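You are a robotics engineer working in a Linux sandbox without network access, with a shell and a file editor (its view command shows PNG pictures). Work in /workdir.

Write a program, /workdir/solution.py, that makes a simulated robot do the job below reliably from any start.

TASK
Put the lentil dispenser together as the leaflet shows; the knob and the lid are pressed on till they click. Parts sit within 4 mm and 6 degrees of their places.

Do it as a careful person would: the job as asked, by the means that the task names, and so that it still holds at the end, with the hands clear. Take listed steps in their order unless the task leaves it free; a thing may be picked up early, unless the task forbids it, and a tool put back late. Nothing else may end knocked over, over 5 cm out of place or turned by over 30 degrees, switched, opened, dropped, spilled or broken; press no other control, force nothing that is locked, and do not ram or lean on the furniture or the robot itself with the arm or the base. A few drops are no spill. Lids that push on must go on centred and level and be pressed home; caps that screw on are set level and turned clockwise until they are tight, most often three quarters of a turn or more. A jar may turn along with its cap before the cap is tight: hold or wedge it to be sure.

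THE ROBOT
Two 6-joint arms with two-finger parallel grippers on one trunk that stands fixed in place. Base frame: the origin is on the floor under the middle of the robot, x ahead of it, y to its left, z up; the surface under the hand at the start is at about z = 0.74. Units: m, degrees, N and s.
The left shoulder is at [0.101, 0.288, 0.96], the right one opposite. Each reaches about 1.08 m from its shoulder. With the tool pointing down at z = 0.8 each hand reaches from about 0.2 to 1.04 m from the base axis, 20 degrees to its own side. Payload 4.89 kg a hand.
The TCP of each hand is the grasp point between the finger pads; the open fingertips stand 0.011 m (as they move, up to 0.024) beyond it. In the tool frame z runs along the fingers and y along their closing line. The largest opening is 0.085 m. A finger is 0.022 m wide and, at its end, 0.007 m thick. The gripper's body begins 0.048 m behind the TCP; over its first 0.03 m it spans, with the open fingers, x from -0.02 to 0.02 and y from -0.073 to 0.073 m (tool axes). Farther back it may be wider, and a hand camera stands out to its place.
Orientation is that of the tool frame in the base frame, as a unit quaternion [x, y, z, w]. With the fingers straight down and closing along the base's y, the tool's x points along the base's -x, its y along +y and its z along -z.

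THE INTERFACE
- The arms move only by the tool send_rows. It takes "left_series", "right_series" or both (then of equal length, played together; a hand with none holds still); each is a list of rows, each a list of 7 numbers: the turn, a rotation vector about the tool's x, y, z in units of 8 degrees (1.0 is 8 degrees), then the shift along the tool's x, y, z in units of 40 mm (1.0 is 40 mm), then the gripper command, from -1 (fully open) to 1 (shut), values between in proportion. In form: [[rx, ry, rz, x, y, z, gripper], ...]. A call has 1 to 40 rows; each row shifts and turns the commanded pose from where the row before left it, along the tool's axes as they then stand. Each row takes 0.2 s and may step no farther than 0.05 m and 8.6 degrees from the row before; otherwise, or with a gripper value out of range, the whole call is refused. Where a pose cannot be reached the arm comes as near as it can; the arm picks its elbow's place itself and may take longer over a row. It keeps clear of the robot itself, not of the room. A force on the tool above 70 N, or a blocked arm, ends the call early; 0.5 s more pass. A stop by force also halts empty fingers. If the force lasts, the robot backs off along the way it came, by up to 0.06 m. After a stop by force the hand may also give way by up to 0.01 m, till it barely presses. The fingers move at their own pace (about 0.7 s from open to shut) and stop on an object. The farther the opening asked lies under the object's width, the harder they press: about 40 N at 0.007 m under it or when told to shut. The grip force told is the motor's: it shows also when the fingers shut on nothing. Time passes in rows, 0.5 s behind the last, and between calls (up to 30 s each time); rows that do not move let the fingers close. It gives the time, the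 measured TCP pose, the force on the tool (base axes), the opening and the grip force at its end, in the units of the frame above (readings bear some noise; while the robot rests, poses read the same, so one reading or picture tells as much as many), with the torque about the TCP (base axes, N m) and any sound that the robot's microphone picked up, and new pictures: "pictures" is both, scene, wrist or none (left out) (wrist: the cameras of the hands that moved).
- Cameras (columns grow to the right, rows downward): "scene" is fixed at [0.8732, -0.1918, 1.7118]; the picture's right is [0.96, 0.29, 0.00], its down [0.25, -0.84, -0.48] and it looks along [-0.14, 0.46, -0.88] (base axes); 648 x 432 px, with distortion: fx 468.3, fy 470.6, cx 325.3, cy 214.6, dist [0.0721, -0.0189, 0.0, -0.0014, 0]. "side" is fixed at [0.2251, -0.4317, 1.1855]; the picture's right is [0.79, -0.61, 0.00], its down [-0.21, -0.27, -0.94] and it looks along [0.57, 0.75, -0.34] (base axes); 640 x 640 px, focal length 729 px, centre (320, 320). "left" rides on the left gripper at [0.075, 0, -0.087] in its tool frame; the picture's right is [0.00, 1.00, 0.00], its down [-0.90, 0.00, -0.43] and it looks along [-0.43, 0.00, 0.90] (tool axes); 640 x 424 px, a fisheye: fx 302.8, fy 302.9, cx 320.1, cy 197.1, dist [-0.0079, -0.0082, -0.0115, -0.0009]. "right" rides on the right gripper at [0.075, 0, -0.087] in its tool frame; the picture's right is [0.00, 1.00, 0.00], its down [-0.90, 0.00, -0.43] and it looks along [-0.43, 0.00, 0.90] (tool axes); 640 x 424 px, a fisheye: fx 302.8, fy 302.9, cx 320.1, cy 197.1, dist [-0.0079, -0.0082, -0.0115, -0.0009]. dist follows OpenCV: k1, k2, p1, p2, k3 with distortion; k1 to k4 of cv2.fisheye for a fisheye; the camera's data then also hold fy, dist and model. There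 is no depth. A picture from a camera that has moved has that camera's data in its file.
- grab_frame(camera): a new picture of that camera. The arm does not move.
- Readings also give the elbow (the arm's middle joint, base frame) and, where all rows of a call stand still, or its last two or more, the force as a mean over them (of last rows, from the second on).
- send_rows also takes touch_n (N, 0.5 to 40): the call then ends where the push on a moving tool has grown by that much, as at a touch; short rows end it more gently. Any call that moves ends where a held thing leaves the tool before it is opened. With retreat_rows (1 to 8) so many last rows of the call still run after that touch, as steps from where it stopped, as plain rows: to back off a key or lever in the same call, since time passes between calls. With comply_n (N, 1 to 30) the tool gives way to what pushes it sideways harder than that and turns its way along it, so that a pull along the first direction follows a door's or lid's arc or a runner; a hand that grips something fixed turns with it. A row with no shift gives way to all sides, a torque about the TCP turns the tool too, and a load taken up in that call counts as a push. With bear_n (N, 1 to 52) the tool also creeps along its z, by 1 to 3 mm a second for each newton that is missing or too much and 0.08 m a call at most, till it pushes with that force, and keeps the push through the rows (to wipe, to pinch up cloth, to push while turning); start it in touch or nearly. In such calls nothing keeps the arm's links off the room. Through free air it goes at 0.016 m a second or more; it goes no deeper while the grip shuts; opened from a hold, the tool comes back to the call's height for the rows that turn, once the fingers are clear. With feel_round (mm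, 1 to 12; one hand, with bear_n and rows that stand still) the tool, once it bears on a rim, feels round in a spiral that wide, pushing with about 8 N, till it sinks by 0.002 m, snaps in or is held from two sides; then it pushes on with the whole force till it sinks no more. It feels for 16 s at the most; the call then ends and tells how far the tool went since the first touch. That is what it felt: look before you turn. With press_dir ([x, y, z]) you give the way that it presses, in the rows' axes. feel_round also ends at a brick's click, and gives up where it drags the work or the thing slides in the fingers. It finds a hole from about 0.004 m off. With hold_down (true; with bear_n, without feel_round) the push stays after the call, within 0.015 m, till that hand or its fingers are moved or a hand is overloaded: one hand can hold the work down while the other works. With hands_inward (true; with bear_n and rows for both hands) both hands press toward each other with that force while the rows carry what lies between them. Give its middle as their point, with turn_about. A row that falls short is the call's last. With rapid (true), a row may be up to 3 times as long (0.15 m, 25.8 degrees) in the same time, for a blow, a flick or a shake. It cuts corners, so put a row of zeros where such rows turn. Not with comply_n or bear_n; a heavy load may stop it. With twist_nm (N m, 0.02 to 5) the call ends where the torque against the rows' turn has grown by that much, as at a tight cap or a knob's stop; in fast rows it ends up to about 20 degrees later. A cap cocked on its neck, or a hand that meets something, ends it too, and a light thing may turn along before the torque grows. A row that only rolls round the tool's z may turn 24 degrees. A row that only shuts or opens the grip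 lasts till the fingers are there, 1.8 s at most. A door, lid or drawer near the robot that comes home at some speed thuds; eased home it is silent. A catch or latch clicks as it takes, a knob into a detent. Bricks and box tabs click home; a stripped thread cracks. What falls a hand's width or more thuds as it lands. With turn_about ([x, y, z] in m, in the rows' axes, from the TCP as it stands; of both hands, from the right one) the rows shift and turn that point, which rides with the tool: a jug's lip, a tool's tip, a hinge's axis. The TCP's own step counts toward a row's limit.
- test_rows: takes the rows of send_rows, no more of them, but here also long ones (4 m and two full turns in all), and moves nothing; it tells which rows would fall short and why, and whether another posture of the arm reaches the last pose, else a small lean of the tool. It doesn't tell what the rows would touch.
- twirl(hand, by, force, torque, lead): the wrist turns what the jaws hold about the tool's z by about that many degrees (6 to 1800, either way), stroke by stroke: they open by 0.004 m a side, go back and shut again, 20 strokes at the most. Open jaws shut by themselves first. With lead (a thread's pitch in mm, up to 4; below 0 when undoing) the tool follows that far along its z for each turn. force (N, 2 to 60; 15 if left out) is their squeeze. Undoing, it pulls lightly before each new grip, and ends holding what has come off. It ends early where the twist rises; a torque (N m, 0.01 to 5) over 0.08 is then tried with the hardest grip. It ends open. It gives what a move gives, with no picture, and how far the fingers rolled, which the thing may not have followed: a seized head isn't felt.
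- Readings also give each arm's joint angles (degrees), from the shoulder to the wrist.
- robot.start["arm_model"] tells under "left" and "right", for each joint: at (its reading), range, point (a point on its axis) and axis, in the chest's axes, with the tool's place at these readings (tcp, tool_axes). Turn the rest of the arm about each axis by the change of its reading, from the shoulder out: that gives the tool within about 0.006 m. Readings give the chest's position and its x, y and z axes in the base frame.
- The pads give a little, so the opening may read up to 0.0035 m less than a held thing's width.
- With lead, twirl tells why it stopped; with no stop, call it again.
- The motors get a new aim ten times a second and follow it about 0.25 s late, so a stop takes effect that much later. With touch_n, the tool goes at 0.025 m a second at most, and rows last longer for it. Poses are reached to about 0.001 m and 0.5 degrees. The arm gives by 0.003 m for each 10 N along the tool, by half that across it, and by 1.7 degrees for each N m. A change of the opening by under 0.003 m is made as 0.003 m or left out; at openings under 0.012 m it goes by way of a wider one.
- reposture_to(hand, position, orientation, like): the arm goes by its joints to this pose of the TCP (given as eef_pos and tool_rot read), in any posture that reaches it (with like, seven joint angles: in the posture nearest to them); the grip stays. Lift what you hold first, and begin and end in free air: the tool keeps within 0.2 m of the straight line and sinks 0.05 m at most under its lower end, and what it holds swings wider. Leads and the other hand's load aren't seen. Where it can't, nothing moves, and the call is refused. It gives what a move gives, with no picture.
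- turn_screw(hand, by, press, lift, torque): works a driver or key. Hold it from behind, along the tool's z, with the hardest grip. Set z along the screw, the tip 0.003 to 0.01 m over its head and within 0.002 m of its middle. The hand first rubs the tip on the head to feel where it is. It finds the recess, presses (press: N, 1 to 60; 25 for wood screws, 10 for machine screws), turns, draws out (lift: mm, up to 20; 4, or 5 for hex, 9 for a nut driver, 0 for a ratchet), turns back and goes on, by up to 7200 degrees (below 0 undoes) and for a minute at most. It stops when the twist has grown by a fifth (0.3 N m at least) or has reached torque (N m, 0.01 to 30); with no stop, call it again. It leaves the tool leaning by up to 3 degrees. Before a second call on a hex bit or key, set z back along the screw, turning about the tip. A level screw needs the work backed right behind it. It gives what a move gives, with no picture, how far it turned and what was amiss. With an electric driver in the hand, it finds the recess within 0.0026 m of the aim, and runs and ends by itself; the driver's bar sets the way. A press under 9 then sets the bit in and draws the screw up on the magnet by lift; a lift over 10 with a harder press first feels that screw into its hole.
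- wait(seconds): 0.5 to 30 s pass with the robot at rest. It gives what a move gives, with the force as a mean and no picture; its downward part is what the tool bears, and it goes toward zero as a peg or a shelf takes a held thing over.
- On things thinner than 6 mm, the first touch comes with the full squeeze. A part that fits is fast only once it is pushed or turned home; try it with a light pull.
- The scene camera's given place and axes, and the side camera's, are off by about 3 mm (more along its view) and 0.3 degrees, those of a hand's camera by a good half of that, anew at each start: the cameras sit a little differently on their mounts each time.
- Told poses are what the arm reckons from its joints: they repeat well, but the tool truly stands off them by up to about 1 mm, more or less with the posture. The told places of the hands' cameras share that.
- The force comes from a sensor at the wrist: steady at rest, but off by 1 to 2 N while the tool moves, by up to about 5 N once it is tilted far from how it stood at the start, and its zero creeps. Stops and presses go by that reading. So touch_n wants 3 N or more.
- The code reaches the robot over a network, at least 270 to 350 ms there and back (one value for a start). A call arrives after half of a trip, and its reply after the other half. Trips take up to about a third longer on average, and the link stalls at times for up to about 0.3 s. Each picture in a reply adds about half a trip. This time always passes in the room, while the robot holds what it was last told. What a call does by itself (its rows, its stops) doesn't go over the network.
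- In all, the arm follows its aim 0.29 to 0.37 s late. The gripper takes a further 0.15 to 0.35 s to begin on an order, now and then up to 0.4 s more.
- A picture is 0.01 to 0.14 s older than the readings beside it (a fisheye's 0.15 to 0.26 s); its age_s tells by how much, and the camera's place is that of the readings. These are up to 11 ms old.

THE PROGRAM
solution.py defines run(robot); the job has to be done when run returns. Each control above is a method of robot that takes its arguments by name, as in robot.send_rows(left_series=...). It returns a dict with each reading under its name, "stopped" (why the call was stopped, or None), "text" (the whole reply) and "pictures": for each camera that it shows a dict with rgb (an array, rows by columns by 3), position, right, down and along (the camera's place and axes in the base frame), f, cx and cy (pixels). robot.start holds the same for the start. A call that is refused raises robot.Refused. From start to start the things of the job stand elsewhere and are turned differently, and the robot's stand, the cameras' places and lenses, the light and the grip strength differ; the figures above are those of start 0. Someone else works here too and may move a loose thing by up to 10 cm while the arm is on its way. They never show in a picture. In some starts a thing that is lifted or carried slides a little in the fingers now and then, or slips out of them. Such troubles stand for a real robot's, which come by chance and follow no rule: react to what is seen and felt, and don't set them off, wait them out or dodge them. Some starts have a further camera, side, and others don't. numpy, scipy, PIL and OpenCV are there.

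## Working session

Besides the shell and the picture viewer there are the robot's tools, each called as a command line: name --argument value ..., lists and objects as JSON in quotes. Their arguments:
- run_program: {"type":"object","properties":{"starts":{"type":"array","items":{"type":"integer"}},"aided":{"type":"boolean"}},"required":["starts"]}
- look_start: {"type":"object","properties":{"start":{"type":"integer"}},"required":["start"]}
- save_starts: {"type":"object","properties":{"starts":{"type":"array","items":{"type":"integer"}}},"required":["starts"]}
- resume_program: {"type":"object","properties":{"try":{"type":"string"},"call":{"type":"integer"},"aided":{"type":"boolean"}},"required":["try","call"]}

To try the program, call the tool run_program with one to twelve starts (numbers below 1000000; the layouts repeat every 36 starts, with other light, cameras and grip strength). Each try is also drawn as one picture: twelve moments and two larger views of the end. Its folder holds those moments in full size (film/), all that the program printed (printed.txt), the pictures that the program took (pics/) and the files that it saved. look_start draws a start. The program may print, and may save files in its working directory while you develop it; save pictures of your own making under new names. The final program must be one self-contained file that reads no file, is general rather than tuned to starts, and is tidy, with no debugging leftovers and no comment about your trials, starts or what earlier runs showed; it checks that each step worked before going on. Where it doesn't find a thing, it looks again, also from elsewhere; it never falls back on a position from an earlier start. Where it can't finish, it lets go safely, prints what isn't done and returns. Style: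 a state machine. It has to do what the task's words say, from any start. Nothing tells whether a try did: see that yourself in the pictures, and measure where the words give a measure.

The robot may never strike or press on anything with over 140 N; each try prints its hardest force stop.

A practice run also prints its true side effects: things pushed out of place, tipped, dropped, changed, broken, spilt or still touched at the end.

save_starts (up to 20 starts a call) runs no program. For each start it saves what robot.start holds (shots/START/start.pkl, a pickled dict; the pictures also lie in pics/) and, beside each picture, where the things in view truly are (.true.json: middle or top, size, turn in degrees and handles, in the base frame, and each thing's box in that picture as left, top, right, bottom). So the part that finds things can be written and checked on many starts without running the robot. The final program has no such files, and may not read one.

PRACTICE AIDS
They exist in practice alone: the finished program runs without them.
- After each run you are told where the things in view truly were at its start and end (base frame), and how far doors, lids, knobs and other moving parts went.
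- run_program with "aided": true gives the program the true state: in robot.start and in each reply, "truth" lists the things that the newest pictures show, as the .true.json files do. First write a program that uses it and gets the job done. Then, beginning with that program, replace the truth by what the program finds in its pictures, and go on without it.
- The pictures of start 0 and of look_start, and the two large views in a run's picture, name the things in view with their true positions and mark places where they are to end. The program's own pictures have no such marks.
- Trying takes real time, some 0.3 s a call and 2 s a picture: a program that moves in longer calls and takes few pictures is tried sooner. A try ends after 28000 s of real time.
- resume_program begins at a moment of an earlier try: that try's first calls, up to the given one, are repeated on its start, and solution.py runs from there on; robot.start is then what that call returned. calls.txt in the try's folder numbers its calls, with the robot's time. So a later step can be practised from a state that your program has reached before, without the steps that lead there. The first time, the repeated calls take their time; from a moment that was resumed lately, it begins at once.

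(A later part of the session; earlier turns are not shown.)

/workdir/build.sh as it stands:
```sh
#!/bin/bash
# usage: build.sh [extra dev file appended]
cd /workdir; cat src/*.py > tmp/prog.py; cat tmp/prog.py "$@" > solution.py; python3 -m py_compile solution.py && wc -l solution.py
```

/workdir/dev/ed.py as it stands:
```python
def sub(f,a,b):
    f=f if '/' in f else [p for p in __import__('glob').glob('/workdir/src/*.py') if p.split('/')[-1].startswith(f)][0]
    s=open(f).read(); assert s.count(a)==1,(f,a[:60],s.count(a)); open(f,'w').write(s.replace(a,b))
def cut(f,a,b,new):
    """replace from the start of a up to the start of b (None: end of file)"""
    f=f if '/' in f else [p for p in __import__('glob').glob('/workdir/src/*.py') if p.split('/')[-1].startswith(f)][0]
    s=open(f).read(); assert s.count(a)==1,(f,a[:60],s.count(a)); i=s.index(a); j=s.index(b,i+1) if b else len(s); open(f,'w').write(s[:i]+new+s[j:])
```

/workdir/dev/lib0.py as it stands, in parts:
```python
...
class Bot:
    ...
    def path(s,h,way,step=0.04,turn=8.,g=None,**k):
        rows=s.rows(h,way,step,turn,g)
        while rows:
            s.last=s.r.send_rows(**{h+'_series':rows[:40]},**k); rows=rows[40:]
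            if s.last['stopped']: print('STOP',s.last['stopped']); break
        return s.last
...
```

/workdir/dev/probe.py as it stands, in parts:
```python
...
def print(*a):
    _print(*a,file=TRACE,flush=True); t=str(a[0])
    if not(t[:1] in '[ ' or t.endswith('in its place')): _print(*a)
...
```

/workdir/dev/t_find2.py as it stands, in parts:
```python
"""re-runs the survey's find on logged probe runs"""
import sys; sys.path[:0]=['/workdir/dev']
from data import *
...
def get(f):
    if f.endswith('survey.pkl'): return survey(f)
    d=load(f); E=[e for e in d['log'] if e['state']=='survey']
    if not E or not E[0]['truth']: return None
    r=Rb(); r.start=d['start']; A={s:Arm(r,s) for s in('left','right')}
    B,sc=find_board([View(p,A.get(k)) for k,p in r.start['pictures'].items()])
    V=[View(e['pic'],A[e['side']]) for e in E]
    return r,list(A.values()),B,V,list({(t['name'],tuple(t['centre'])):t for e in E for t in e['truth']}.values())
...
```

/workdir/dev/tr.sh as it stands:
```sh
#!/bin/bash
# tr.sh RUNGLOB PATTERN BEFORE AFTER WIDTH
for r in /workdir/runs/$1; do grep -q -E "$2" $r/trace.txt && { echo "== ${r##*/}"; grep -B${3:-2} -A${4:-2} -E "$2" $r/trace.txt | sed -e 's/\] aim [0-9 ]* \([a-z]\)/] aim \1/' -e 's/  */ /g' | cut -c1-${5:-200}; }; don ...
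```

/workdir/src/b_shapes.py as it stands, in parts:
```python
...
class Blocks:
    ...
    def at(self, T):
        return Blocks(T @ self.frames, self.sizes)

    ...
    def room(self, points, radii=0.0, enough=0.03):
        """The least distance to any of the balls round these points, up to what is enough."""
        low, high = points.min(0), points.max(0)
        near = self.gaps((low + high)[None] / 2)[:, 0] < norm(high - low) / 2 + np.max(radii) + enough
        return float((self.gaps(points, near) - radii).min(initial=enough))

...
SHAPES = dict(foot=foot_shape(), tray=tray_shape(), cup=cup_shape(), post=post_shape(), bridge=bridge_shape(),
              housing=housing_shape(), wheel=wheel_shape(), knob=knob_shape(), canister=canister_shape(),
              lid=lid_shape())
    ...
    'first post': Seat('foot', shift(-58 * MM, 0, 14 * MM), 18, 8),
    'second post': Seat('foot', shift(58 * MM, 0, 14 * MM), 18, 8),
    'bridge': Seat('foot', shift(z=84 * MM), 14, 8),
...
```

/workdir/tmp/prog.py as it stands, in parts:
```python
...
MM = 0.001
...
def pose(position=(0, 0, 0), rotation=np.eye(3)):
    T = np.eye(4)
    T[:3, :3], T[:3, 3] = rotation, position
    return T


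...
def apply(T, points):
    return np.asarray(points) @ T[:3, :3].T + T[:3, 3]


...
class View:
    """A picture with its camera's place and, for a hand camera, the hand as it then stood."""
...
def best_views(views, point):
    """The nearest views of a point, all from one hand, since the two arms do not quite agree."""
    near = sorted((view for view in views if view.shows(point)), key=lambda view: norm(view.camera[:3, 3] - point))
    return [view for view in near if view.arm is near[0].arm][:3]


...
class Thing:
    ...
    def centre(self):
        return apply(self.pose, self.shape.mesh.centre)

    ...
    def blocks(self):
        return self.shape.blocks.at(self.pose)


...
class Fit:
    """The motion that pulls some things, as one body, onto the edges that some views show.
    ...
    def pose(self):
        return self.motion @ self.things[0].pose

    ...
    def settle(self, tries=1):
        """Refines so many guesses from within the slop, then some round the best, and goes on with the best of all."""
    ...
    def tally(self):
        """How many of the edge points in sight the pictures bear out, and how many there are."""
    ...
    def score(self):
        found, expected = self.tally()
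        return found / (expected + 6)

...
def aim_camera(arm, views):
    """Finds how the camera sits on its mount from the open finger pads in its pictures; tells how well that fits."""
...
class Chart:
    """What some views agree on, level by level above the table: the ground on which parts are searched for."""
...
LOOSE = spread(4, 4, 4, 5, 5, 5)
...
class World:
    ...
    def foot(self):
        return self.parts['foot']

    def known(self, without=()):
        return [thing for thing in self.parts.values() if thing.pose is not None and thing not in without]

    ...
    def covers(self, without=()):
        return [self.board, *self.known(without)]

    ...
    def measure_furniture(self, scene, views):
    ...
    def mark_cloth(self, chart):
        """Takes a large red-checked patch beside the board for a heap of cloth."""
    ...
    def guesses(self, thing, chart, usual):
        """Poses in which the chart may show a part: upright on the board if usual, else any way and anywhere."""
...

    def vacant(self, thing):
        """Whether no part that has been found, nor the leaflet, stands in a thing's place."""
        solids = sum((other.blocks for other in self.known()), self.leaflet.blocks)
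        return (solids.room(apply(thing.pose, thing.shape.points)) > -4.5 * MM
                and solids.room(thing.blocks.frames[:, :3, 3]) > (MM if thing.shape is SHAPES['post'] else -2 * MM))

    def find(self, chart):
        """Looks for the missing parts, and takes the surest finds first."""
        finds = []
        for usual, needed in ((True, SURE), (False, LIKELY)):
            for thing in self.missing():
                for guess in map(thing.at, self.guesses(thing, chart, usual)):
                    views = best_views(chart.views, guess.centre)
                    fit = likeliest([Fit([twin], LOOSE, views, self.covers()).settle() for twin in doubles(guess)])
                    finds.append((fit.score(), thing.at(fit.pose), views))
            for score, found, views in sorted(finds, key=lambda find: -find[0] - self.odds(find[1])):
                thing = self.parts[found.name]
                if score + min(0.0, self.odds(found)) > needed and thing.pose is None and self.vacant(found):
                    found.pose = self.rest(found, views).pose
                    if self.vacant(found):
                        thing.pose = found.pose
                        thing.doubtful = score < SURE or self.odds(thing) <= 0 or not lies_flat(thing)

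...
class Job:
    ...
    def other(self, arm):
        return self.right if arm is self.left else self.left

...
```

```bash
cd /workdir && cat > tmp/t14.py <<'E'
import sys; sys.path[:0]=['/workdir/dev']
from t_find2 import *
r,A,B,V,T=get('/workdir/runs/031_start110/log.pkl')
for a in A: aim_camera(a,[v for v in V if v.arm is a][:3])
W=World(B); W.measure_furniture(View(r.start['pictures']['scene']),V[3:]); ch=Chart(V,W.board.pose); W.mark_cloth(ch); W.find(ch)
p=W.parts['second post']; P=p.pose; p.pose=None; m=p.at(P)
solids=sum((o.blocks for o in W.known()),W.leaflet.blocks); print(solids.room(m.blocks.frames[:,:3,3]),W.foot.centre)
for usual in(True,False):
  for g in map(p.at,W.guesses(p,ch,usual)):
    f=Fit([g],LOOSE,best_views(V,g.centre),W.covers()).settle(); t=p.at(f.pose); print(usual,g.centre.round(3),t.centre.round(3),f.pose[:3,2].round(2),'%.2f'%f.score(),np.round(f.tally()),W.vacant(t),round(solids.room(t.blocks.frames[:,:3,3])*1e3,1))
E
python3 tmp/t14.py
```

```text
0.0027078997641210977 [0.8220967 0.3191993 0.77128  ]
True [0.75  0.516 0.798] [0.748 0.515 0.797] [ 0. -0.  1.] 0.46 [ 91. 190.] True 30.0
True [0.807 0.354 0.798] [0.806 0.354 0.798] [0.01 0.01 1.  ] 0.10 [ 26. 249.] False 16.8
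True [0.747 0.466 0.798] [0.747 0.465 0.796] [-0.01 -0.    1.  ] 0.45 [ 57. 122.] True 5.6
True [0.745 0.451 0.798] [0.746 0.452 0.799] [0.04 0.01 1.  ] 0.39 [ 65. 163.] False -2.6
True [0.745 0.511 0.798] [0.746 0.512 0.797] [0.05 0.03 1.  ] 0.39 [ 76. 188.] True 30.0
False [0.88  0.304 0.775] [0.878 0.304 0.776] [-0.01 -1.    0.  ] 0.28 [ 78. 271.] True 6.3
False [0.747 0.511 0.79 ] [0.747 0.512 0.793] [-0.01  0.01  1.  ] 0.44 [ 83. 182.] True 30.0
False [0.88  0.321 0.775] [0.879 0.321 0.775] [-0.01 -1.    0.01] 0.30 [ 79. 261.] True 5.8
False [0.885 0.329 0.753] [0.885 0.329 0.752] [-0.03 -1.   -0.  ] 0.65 [62. 88.] True 5.5
False [0.75  0.516 0.798] [0.748 0.515 0.797] [ 0. -0.  1.] 0.46 [ 91. 190.] True 30.0
False [0.89  0.349 0.745] [0.89  0.349 0.745] [-0. -1.  0.] 0.00 [0. 0.] True 14.0
False [0.882 0.334 0.761] [0.883 0.334 0.759] [-0.02 -1.   -0.  ] 0.44 [46. 98.] True 2.4
False [0.882 0.314 0.761] [0.882 0.314 0.761] [ 0.01 -1.    0.01] 0.41 [ 48. 111.] True 2.2
False [0.885 0.311 0.753] [0.884 0.311 0.752] [-0.02 -1.   -0.  ] 0.51 [52. 95.] True 4.9
False [0.89  0.331 0.745] [0.89  0.331 0.745] [-0. -1.  0.] 0.00 [0. 0.] True 14.0
```

```bash
cd /workdir && cat > tmp/e3.py <<'E'
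import sys; sys.path[:0]=['/workdir/dev']
from ed import *
cut('e','    def vacant(self, thing):','    def find(','''    def vacant(self, thing):
        """Whether no part that has been found, nor the leaflet, stands in a thing's place."""
        solids = sum((other.blocks for other in self.known()), self.leaflet.blocks)
        if thing.shape is SHAPES['post'] and (solids + self.board.blocks).room(thing.centre[None]) < 1.5 * MM:
            return False        # any straight edge looks like a post that is half sunk into it
        return (solids.room(apply(thing.pose, thing.shape.points)) > -4.5 * MM
                and solids.room(thing.blocks.frames[:, :3, 3]) > -2 * MM)

''')
E
python3 tmp/e3.py; ./build.sh dev/probe.py && python3 dev/t_find2.py 'start(110|107|80|58)' 0 1
```

```text
2358 solution.py
start107 20s fo82 tr75 cu76 fi58 se52? br69 ho65 wh82 kn70 ca65 li85
start80 16s fo77 tr71 cu57 fi58 se45 br60? ho61 wh75 kn73 ca85 li87
start110 19s fo71 tr42 cu55? ![ -1.   0.  -0.   0. 180.   0.] fi45 se49 ![-2.  6.  0.  0.  0.  0.] br58? ho58 wh84 kn73 ca81 li84
start58 17s fo79 tr50 cu62? ![ -0.   0.   0.   0. 180.   0.] fi61 se44? br63 ho63 wh73 kn69 ca81 li77
```

run_program --starts '[96,61,63,101,66,67,68,69,70,84]' --aided true

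```text
start 96: the program ran to its end; ended at 752 s after 358 calls; force stops 0; side effects: none; picture: runs/032_start96/film.png
truly, at the start (base frame, m): dispenser foot middle [0.7, 0.319, 0.772], turned 124.0 degrees; spill tray middle [0.85, 0.437, 0.762], turned 100.0 degrees; catch cup middle [0.763, 0.6, 0.777], turned 19.0 degrees; post middle [0.699, 0.455, 0.798], turned -90.0 degrees; post middle [0.699, 0.515, 0.798], turned -90.0 degrees; bridge middle [0.876, 0.655, 0.766], turned -118.0 degrees; wheel housing middle [0.871, 0.148, 0.787], turned -43.0 degrees; paddle wheel middle [0.713, 0.185, 0.775], turned -90.0 degrees; canister middle [0.905, 0.0, 0.794], turned -112.0 degrees; turning knob middle [0.689, -0.088, 0.75], turned -162.0 degrees; canister lid middle [0.753, 0.01, 0.769], turned 56.0 degrees; checked napkin middle [0.82, -0.192, 0.761], its own corners [[0.827, -0.147, 0.741], [0.717, -0.17, 0.742], [0.845, -0.2, 0.78], [0.909, -0.246, 0.741]], 27% lying open; door lever middle [0.489, 0.972, 1.021], turned to -0.0 degrees (shut 0.0, open 40.0)
truly, at the end (base frame, m): dispenser foot middle [0.7, 0.319, 0.772], turned 124.0 degrees; spill tray middle [0.699, 0.319, 0.776], turned -57.0 degrees; catch cup middle [0.698, 0.318, 0.795], turned -8.0 degrees; post middle [0.668, 0.367, 0.812], turned -56.0 degrees; post middle [0.732, 0.27, 0.812], turned -57.0 degrees; bridge middle [0.7, 0.319, 0.85], turned 124.0 degrees; wheel housing middle [0.701, 0.319, 0.879], turned -56.0 degrees; paddle wheel middle [0.696, 0.317, 0.887], turned -57.0 degrees; canister middle [0.701, 0.32, 0.94], turned 124.0 degrees; turning knob middle [0.666, 0.297, 0.887], turned 123.0 degrees; canister lid middle [0.701, 0.32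, 0.986], turned 34.0 degrees; door lever middle [0.489, 0.972, 1.021], turned to -0.0 degrees (shut 0.0, open 40.0); checked napkin middle [0.82, -0.192, 0.761], its own corners [[0.827, -0.147, 0.741], [0.717, -0.17, 0.742], [0.845, -0.2, 0.78], [0.909, -0.246, 0.741]], 27% lying open
truly, parts that move: door lever turns from 0 (shut) to 40 (open) degrees: -0 at the start, -0 to -0 on the way, -0 at the end
carry: the part left the fingers
the knob stopped 3.4 mm short
The dispenser is put together.
real s 1186 rows/pics [929.  84.] cpu 104 setbacks {'wheel': 1}

start 61: the program ran to its end; ended at 711 s after 319 calls; force stops 0; side effects: none; picture: runs/032_start61/film.png
truly, at the start (base frame, m): dispenser foot middle [0.874, 0.333, 0.772], turned -174.0 degrees; spill tray middle [0.884, 0.471, 0.762], turned -90.0 degrees; catch cup middle [0.724, 0.589, 0.777], turned 93.0 degrees; post middle [0.744, 0.447, 0.798], turned -90.0 degrees; post middle [0.744, 0.507, 0.798], turned -90.0 degrees; bridge middle [0.836, 0.686, 0.766], turned -170.0 degrees; wheel housing middle [0.894, 0.176, 0.787], turned -90.0 degrees; paddle wheel middle [0.758, 0.177, 0.775], turned -90.0 degrees; canister middle [0.878, 0.039, 0.794], turned 100.0 degrees; turning knob middle [0.75, 0.069, 0.766], turned 89.0 degrees; canister lid middle [0.7, -0.055, 0.769], turned 51.0 degrees; dispenser board middle [0.819, 0.311, 0.758], turned -90.0 degrees
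truly, at the end (base frame, m): dispenser foot middle [0.814, 0.292, 0.772], turned -4.0 degrees; spill tray middle [0.814, 0.293, 0.776], turned 176.0 degrees; catch cup middle [0.815, 0.293, 0.795], turned 44.0 degrees; post middle [0.757, 0.296, 0.812], turned -94.0 degrees; post middle [0.872, 0.288, 0.812], turned -94.0 degrees; bridge middle [0.815, 0.292, 0.85], turned 176.0 degrees; wheel housing middle [0.815, 0.293, 0.879], turned -4.0 degrees; paddle wheel middle [0.815, 0.288, 0.887], turned -4.0 degrees; canister middle [0.814, 0.294, 0.94], turned -4.0 degrees; turning knob middle [0.812, 0.252, 0.887], turned 176.0 degrees; canister lid middle [0.814, 0.294, 0.986], turned 86.0 degrees; door lever middle [0.539, 0.972, 1.021], turned to -0.0 degrees (shut 0.0, open 40.0)
truly, parts that move: door lever turns from 0 (shut) to 40 (open) degrees: -0 at the start, -0 to -0 on the way, -0 at the end
The dispenser is put together.
real s 1086 rows/pics [834.  78.] cpu 92 setbacks {}

start 63: the program ran to its end; ended at 887 s after 424 calls; force stops 0; side effects: none; picture: runs/032_start63/film.png
truly, at the start (base frame, m): dispenser foot middle [0.774, 0.32, 0.772], turned -90.0 degrees; spill tray middle [0.877, 0.472, 0.762], turned -104.0 degrees; catch cup middle [0.69, 0.672, 0.777], turned 167.0 degrees; post middle [0.699, 0.455, 0.798], turned -90.0 degrees; post middle [0.699, 0.515, 0.798], turned -90.0 degrees; bridge middle [0.788, 0.676, 0.759], turned 103.0 degrees; wheel housing middle [0.891, 0.195, 0.787], turned 12.0 degrees; paddle wheel middle [0.713, 0.185, 0.775], turned -90.0 degrees; canister middle [0.855, -0.022, 0.794], turned 167.0 degrees; turning knob middle [0.681, 0.115, 0.766], turned 46.0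 degrees; canister lid middle [0.666, -0.057, 0.769], turned -65.0 degrees; checked napkin middle [0.82, -0.192, 0.761], its own corners [[0.827, -0.146, 0.741], [0.717, -0.17, 0.742], [0.845, -0.199, 0.78], [0.909, -0.246, 0.741]], 27% lying open; dispenser board middle [0.774, 0.32, 0.758], turned -90.0 degrees
truly, at the end (base frame, m): dispenser foot middle [0.771, 0.321, 0.772], turned -80.0 degrees; spill tray middle [0.77, 0.321, 0.776], turned 100.0 degrees; catch cup middle [0.771, 0.322, 0.795], turned 132.0 degrees; post middle [0.761, 0.378, 0.812], turned -80.0 degrees; post middle [0.781, 0.264, 0.812], turned -80.0 degrees; bridge middle [0.771, 0.321, 0.85], turned -80.0 degrees; wheel housing middle [0.772, 0.322, 0.879], turned 100.0 degrees; paddle wheel middle [0.767, 0.321, 0.887], turned -80.0 degrees; canister middle [0.772, 0.323, 0.94], turned 100.0 degrees; turning knob middle [0.731, 0.315, 0.887], turned 100.0 degrees; canister lid middle [0.772, 0.323, 0.986], turned -80.0 degrees; door lever middle [0.489, 0.972, 1.021], turned to -0.0 degrees (shut 0.0, open 40.0); checked napkin middle [0.82, -0.192, 0.761], its own corners [[0.827, -0.146, 0.741], [0.717, -0.17, 0.742], [0.845, -0.199, 0.78], [0.909, -0.246, 0.741]], 27% lying open
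truly, parts that move: door lever turns from 0 (shut) to 40 (open) degrees: -0 at the start, -0 to -0 on the way, -0 at the end
approach: the tray is no longer where it was
the knob stopped 11.4 mm short
carry: the part left the fingers
The dispenser is put together.
real s 1334 rows/pics [1028.   97.] cpu 125 setbacks {'tray': 1, 'canister': 1}

start 101: the program ran to its end; ended at 716 s after 344 calls; force stops 0; side effects: none; picture: runs/032_start101/film.png
truly, at the start (base frame, m): dispenser foot middle [0.694, 0.355, 0.772], turned -98.0 degrees; spill tray middle [0.829, 0.447, 0.762], turned 1.0 degrees; catch cup middle [0.689, 0.622, 0.777], turned -100.0 degrees; post middle [0.699, 0.455, 0.798], turned -90.0 degrees; post middle [0.699, 0.515, 0.798], turned -90.0 degrees; bridge middle [0.807, 0.675, 0.759], turned 89.0 degrees; wheel housing middle [0.797, 0.126, 0.787], turned 89.0 degrees; paddle wheel middle [0.713, 0.185, 0.775], turned -90.0 degrees; canister middle [0.663, -0.055, 0.794], turned 29.0 degrees; turning knob middle [0.907, 0.077, 0.766], turned -74.0 degrees; canister lid middle [0.817, -0.049, 0.769], turned 110.0 degrees; checked napkin middle [0.82, -0.192, 0.761], its own corners [[0.827, -0.147, 0.741], [0.717, -0.17, 0.742], [0.845, -0.2, 0.78], [0.909, -0.246, 0.741]], 27% lying open; door lever middle [0.489, 0.972, 1.021], turned to -0.0 degrees (shut 0.0, open 40.0)
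truly, at the end (base frame, m): dispenser foot middle [0.694, 0.354, 0.772], turned -87.0 degrees; spill tray middle [0.693, 0.354, 0.776], turned 93.0 degrees; catch cup middle [0.695, 0.355, 0.795], turned -130.0 degrees; post middle [0.691, 0.412, 0.812], turned -87.0 degrees; post middle [0.696, 0.296, 0.812], turned -87.0 degrees; bridge middle [0.694, 0.353, 0.85], turned 93.0 degrees; wheel housing middle [0.695, 0.354, 0.879], turned 93.0 degrees; paddle wheel middle [0.69, 0.354, 0.887], turned -87.0 degrees; canister middle [0.695, 0.354, 0.94], turned 93.0 degrees; turning knob middle [0.654, 0.352, 0.887], turned -87.0 degrees; canister lid middle [0.695, 0.354, 0.986], turned -177.0 degrees; door lever middle [0.489, 0.972, 1.021], turned to -0.0 degrees (shut 0.0, open 40.0); checked napkin middle [0.82, -0.192, 0.761], its own corners [[0.827, -0.147, 0.741], [0.717, -0.17, 0.742], [0.845, -0.2, 0.78], [0.909, -0.246, 0.741]], 27% lying open
truly, parts that move: door lever turns from 0 (shut) to 40 (open) degrees: -0 at the start, -0 to -0 on the way, -0 at the end
The dispenser is put together.
real s 1088 rows/pics [841.  76.] cpu 99 setbacks {}

start 66: the program ran to its end; ended at 745 s after 352 calls; force stops 0; side effects: none; picture: runs/032_start66/film.png
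truly, at the start (base frame, m): dispenser foot middle [0.794, 0.35, 0.772], turned -173.0 degrees; spill tray middle [0.839, 0.48, 0.762], turned -90.0 degrees; catch cup middle [0.749, 0.617, 0.777], turned 79.0 degrees; post middle [0.699, 0.455, 0.798], turned -90.0 degrees; post middle [0.699, 0.515, 0.798], turned -90.0 degrees; bridge middle [0.839, 0.62, 0.766], turned -90.0 degrees; wheel housing middle [0.887, 0.217, 0.787], turned 70.0 degrees; paddle wheel middle [0.713, 0.185, 0.775], turned -90.0 degrees; canister middle [0.849, 0.075, 0.794], turned -90.0 degrees; turning knob middle [0.743, 0.089, 0.766], turned -118.0 degrees; canister lid middle [0.804, -0.017, 0.769], turned 176.0 degrees; checked napkin middle [0.82, -0.192, 0.761], its own corners [[0.827, -0.147, 0.741], [0.717, -0.17, 0.742], [0.845, -0.2, 0.78], [0.909, -0.246, 0.741]], 27% lying open; dispenser board middle [0.774, 0.32, 0.758], turned -90.0 degrees; door lever middle [0.489, 0.972, 1.021], turned to -0.0 degrees (shut 0.0, open 40.0)
truly, at the end (base frame, m): dispenser foot middle [0.793, 0.35, 0.772], turned -12.0 degrees; spill tray middle [0.793, 0.351, 0.776], turned 168.0 degrees; catch cup middle [0.793, 0.35, 0.795], turned 52.0 degrees; post middle [0.737, 0.362, 0.812], turned -102.0 degrees; post middle [0.85, 0.337, 0.812], turned -102.0 degrees; bridge middle [0.794, 0.35, 0.85], turned 168.0 degrees; wheel housing middle [0.794, 0.35, 0.879], turned 168.0 degrees; paddle wheel middle [0.793, 0.346, 0.887], turned -12.0 degrees; canister middle [0.793, 0.351, 0.94], turned -12.0 degrees; turning knob middle [0.786, 0.31, 0.887], turned 168.0 degrees; canister lid middle [0.793, 0.351, 0.986], turned 167.0 degrees; door lever middle [0.489, 0.972, 1.021],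 turned to -0.0 degrees (shut 0.0, open 40.0); checked napkin middle [0.82, -0.192, 0.761], its own corners [[0.827, -0.147, 0.741], [0.717, -0.17, 0.742], [0.845, -0.2, 0.78], [0.909, -0.246, 0.741]], 27% lying open
truly, parts that move: door lever turns from 0 (shut) to 40 (open) degrees: -0 at the start, -0 to -0 on the way, -0 at the end
the knob stopped 11.4 mm short
The dispenser is put together.
real s 1136 rows/pics [905.  76.] cpu 94 setbacks {}

start 67: the program ran to its end; ended at 673 s after 332 calls; force stops 0; side effects: none; picture: runs/032_start67/film.png
truly, at the start (base frame, m): dispenser foot middle [0.72, 0.377, 0.772], turned -154.0 degrees; spill tray middle [0.839, 0.53, 0.762], turned -90.0 degrees; catch cup middle [0.851, 0.712, 0.777], turned 54.0 degrees; post middle [0.699, 0.505, 0.798], turned -90.0 degrees; post middle [0.699, 0.565, 0.798], turned -90.0 degrees; bridge middle [0.695, 0.72, 0.766], turned 177.0 degrees; wheel housing middle [0.823, 0.222, 0.787], turned 134.0 degrees; paddle wheel middle [0.713, 0.235, 0.775], turned -90.0 degrees; canister middle [0.877, 0.055, 0.794], turned 67.0 degrees; turning knob middle [0.704, 0.124, 0.766], turned -165.0 degrees; canister lid middle [0.701, 0.012, 0.769], turned 66.0 degrees
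truly, at the end (base frame, m): dispenser foot middle [0.72, 0.375, 0.772], turned -4.0 degrees; spill tray middle [0.72, 0.375, 0.776], turned 176.0 degrees; catch cup middle [0.72, 0.375, 0.795], turned 34.0 degrees; post middle [0.662, 0.379, 0.812], turned -94.0 degrees; post middle [0.778, 0.371, 0.812], turned -94.0 degrees; bridge middle [0.72, 0.375, 0.85], turned 176.0 degrees; wheel housing middle [0.72, 0.376, 0.879], turned 176.0 degrees; paddle wheel middle [0.72, 0.371, 0.887], turned -4.0 degrees; canister middle [0.72, 0.376, 0.94], turned -4.0 degrees; turning knob middle [0.718, 0.335, 0.887], turned -4.0 degrees; canister lid middle [0.72, 0.376, 0.986], turned 86.0 degrees; door lever middle [0.489, 1.022, 1.021], turned to -0.0 degrees (shut 0.0, open 40.0)
truly, parts that move: door lever turns from 0 (shut) to 40 (open) degrees: -0 at the start, -0 to -0 on the way, -0 at the end
The dispenser is put together.
real s 1048 rows/pics [819.  75.] cpu 85 setbacks {}

start 68: the program ran to its end; ended at 925 s after 446 calls; force stops 0; side effects: canister lid on the floor; picture: runs/032_start68/film.png
truly, at the start (base frame, m): dispenser foot middle [0.834, 0.324, 0.772], turned 144.0 degrees; spill tray middle [0.839, 0.48, 0.762], turned -90.0 degrees; catch cup middle [0.766, 0.645, 0.777], turned -74.0 degrees; post middle [0.699, 0.455, 0.798], turned -90.0 degrees; post middle [0.699, 0.515, 0.798], turned -90.0 degrees; bridge middle [0.925, 0.659, 0.759], turned -150.0 degrees; wheel housing middle [0.652, 0.354, 0.787], turned 137.0 degrees; paddle wheel middle [0.713, 0.185, 0.775], turned -90.0 degrees; canister middle [0.831, -0.003, 0.794], turned 41.0 degrees; turning knob middle [0.749, 0.087, 0.766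], turned -63.0 degrees; canister lid middle [0.674, -0.003, 0.769], turned 157.0 degrees; checked napkin middle [0.82, -0.192, 0.761], its own corners [[0.827, -0.147, 0.741], [0.717, -0.17, 0.742], [0.845, -0.2, 0.78], [0.909, -0.246, 0.741]], 27% lying open
truly, at the end (base frame, m): dispenser foot middle [0.834, 0.324, 0.772], turned 144.0 degrees; spill tray middle [0.834, 0.324, 0.776], turned 144.0 degrees; catch cup middle [0.835, 0.324, 0.795], turned -99.0 degrees; post middle [0.786, 0.356, 0.812], turned -126.0 degrees; post middle [0.88, 0.289, 0.812], turned -126.0 degrees; bridge middle [0.832, 0.32, 0.85], turned 144.0 degrees; wheel housing middle [0.771, 0.243, 0.788], turned 134.0 degrees; paddle wheel middle [0.776, 0.247, 0.779], turned -45.0 degrees; canister middle [0.711, 0.202, 0.794], turned 122.0 degrees; turning knob middle [0.801, 0.272, 0.783], turned -80.0 degrees; canister lid middle [0.029, 0.364, 0.016], turned -101.0 degrees; door lever middle [0.489, 0.972, 1.021], turned to -0.0 degrees (shut 0.0, open 40.0); checked napkin middle [0.82, -0.192, 0.761], its own corners [[0.827, -0.147, 0.741], [0.717, -0.17, 0.742], [0.845, -0.2, 0.78], [0.909, -0.246, 0.741]], 27% lying open
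truly, parts that move: door lever turns from 0 (shut) to 40 (open) degrees: -0 at the start, -0 to -0 on the way, -0 at the end
the lid stopped 10.4 mm short
the lid stopped 9.7 mm short
aim: the lid cannot be put in as it lies in the hand
carry: the part left the fingers
choose: the lid is not found
Not done: the lid.
real s 1419 rows/pics [1092.  122.] cpu 123 setbacks {'lid': 3}

start 69: the program ran to its end; ended at 711 s after 342 calls; force stops 0; side effects: none; picture: runs/032_start69/film.png
truly, at the start (base frame, m): dispenser foot middle [0.742, 0.347, 0.772], turned -167.0 degrees; spill tray middle [0.839, 0.48, 0.762], turned -90.0 degrees; catch cup middle [0.673, 0.659, 0.777], turned 3.0 degrees; post middle [0.699, 0.455, 0.798], turned -90.0 degrees; post middle [0.699, 0.515, 0.798], turned -90.0 degrees; bridge middle [0.829, 0.649, 0.766], turned -161.0 degrees; wheel housing middle [0.863, 0.127, 0.787], turned 153.0 degrees; paddle wheel middle [0.713, 0.185, 0.775], turned -90.0 degrees; canister middle [0.697, -0.058, 0.794], turned -100.0 degrees; turning knob middle [0.839, -0.011, 0.766], turned -175.0 degrees; canister lid middle [0.705, 0.078, 0.769], turned 111.0 degrees; checked napkin middle [0.82, -0.192, 0.761], its own corners [[0.827, -0.147, 0.741], [0.717, -0.17, 0.742], [0.845, -0.2, 0.78], [0.909, -0.246, 0.741]], 27% lying open; door lever middle [0.489, 0.972, 1.021], turned to -0.0 degrees (shut 0.0, open 40.0)
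truly, at the end (base frame, m): dispenser foot middle [0.742, 0.346, 0.772], turned 3.0 degrees; spill tray middle [0.742, 0.347, 0.776], turned -176.0 degrees; catch cup middle [0.743, 0.347, 0.795], turned -23.0 degrees; post middle [0.684, 0.343, 0.812], turned -87.0 degrees; post middle [0.8, 0.349, 0.812], turned -87.0 degrees; bridge middle [0.742, 0.346, 0.85], turned -177.0 degrees; wheel housing middle [0.743, 0.347, 0.879], turned -177.0 degrees; paddle wheel middle [0.744, 0.342, 0.887], turned 3.0 degrees; canister middle [0.744, 0.348, 0.94], turned -177.0 degrees; turning knob middle [0.746, 0.306, 0.887], turned 3.0 degrees; canister lid middle [0.744, 0.348, 0.986], turned 94.0 degrees; door lever middle [0.489, 0.972, 1.021], turned to -0.0 degrees (shut 0.0, open 40.0); checked napkin middle [0.82, -0.192, 0.761], its own corners [[0.827, -0.147, 0.741], [0.717, -0.17, 0.742], [0.845, -0.2, 0.78], [0.909, -0.246, 0.741]], 27% lying open
truly, parts that move: door lever turns from 0 (shut) to 40 (open) degrees: -0 at the start, -0 to -0 on the way, -0 at the end
the knob stopped 3.7 mm short
The dispenser is put together.
real s 1128 rows/pics [892.  77.] cpu 96 setbacks {}

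start 70: the program ran to its end; ended at 744 s after 366 calls; force stops 0; side effects: none; picture: runs/032_start70/film.png
truly, at the start (base frame, m): dispenser foot middle [0.815, 0.332, 0.772], turned 0.0 degrees; spill tray middle [0.839, 0.467, 0.762], turned -150.0 degrees; catch cup middle [0.651, 0.661, 0.777], turned -168.0 degrees; post middle [0.699, 0.455, 0.798], turned -90.0 degrees; post middle [0.699, 0.515, 0.798], turned -90.0 degrees; bridge middle [0.807, 0.658, 0.766], turned 59.0 degrees; wheel housing middle [0.894, 0.181, 0.787], turned 79.0 degrees; paddle wheel middle [0.713, 0.185, 0.775], turned -90.0 degrees; canister middle [0.831, 0.011, 0.794], turned -25.0 degrees; turning knob middle [0.703, 0.081, 0.766], turned 152.0 degrees; canister lid middle [0.663, -0.058, 0.769], turned 49.0 degrees; checked napkin middle [0.82, -0.192, 0.761], its own corners [[0.827, -0.147, 0.741], [0.717, -0.17, 0.742], [0.845, -0.2, 0.78], [0.909, -0.246, 0.741]], 27% lying open; door lever middle [0.489, 0.972, 1.021], turned to -0.0 degrees (shut 0.0, open 40.0)
truly, at the end (base frame, m): dispenser foot middle [0.814, 0.33, 0.772], turned -19.0 degrees; spill tray middle [0.814, 0.329, 0.776], turned 161.0 degrees; catch cup middle [0.815, 0.328, 0.795], turned 160.0 degrees; post middle [0.76, 0.348, 0.812], turned -109.0 degrees; post middle [0.869, 0.31, 0.812], turned -109.0 degrees; bridge middle [0.815, 0.329, 0.85], turned -19.0 degrees; wheel housing middle [0.815, 0.33, 0.879], turned 161.0 degrees; paddle wheel middle [0.813, 0.326, 0.887], turned -19.0 degrees; canister middle [0.814, 0.329, 0.94], turned -19.0 degrees; turning knob middle [0.801, 0.291, 0.887], turned -19.0 degrees; canister lid middle [0.814, 0.329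, 0.986], turned 71.0 degrees; door lever middle [0.489, 0.972, 1.021], turned to -0.0 degrees (shut 0.0, open 40.0); checked napkin middle [0.82, -0.192, 0.761], its own corners [[0.827, -0.147, 0.741], [0.717, -0.17, 0.742], [0.845, -0.2, 0.78], [0.909, -0.246, 0.741]], 27% lying open
truly, parts that move: door lever turns from 0 (shut) to 40 (open) degrees: -0 at the start, -0 to -0 on the way, -0 at the end
the knob stopped 12.2 mm short
The dispenser is put together.
real s 1215 rows/pics [972.  76.] cpu 101 setbacks {}

start 84: the program ran to its end; ended at 750 s after 349 calls; force stops 0; side effects: none; picture: runs/032_start84/film.png
truly, at the start (base frame, m): dispenser foot middle [0.843, 0.361, 0.772], turned 0.0 degrees; spill tray middle [0.835, 0.479, 0.762], turned -90.0 degrees; catch cup middle [0.73, 0.634, 0.777], turned 148.0 degrees; post middle [0.695, 0.454, 0.798], turned -90.0 degrees; post middle [0.695, 0.514, 0.798], turned -90.0 degrees; bridge middle [0.893, 0.659, 0.759], turned 34.0 degrees; wheel housing middle [0.638, 0.267, 0.787], turned -71.0 degrees; paddle wheel middle [0.709, 0.184, 0.775], turned -90.0 degrees; canister middle [0.836, -0.021, 0.794], turned -53.0 degrees; turning knob middle [0.826, 0.07, 0.766], turned 147.0 degrees; canister lid middle [0.708, -0.027, 0.769], turned -89.0 degrees; checked napkin middle [0.82, -0.192, 0.761], its own corners [[0.827, -0.147, 0.741], [0.717, -0.17, 0.742], [0.845, -0.2, 0.78], [0.909, -0.246, 0.741]], 27% lying open; door lever middle [0.489, 0.972, 1.021], turned to -0.0 degrees (shut 0.0, open 40.0); dispenser board middle [0.77, 0.319, 0.758], turned -90.0 degrees
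truly, at the end (base frame, m): dispenser foot middle [0.785, 0.319, 0.772], turned 0.0 degrees; spill tray middle [0.785, 0.319, 0.776], turned -180.0 degrees; catch cup middle [0.786, 0.319, 0.795], turned 117.0 degrees; post middle [0.726, 0.319, 0.812], turned -90.0 degrees; post middle [0.842, 0.319, 0.812], turned -90.0 degrees; bridge middle [0.784, 0.319, 0.85], turned 0.0 degrees; wheel housing middle [0.785, 0.32, 0.879], turned 0.0 degrees; paddle wheel middle [0.786, 0.315, 0.887], turned 0.0 degrees; canister middle [0.784, 0.32, 0.94], turned -90.0 degrees; turning knob middle [0.786, 0.279, 0.887], turned -179.0 degrees; canister lid middle [0.784, 0.32, 0.986], turned -89.0 degrees; door lever middle [0.489, 0.972, 1.021], turned to -0.0 degrees (shut 0.0, open 40.0); checked napkin middle [0.82, -0.192, 0.761], its own corners [[0.827, -0.147, 0.741], [0.717, -0.17, 0.742], [0.845, -0.2, 0.78], [0.909, -0.246, 0.741]], 27% lying open
truly, parts that move: door lever turns from 0 (shut) to 40 (open) degrees: -0 at the start, -0 to -0 on the way, -0 at the end
approach: the bridge is no longer where it was
The dispenser is put together.
real s 1153 rows/pics [883.  83.] cpu 105 setbacks {'bridge': 1}
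```

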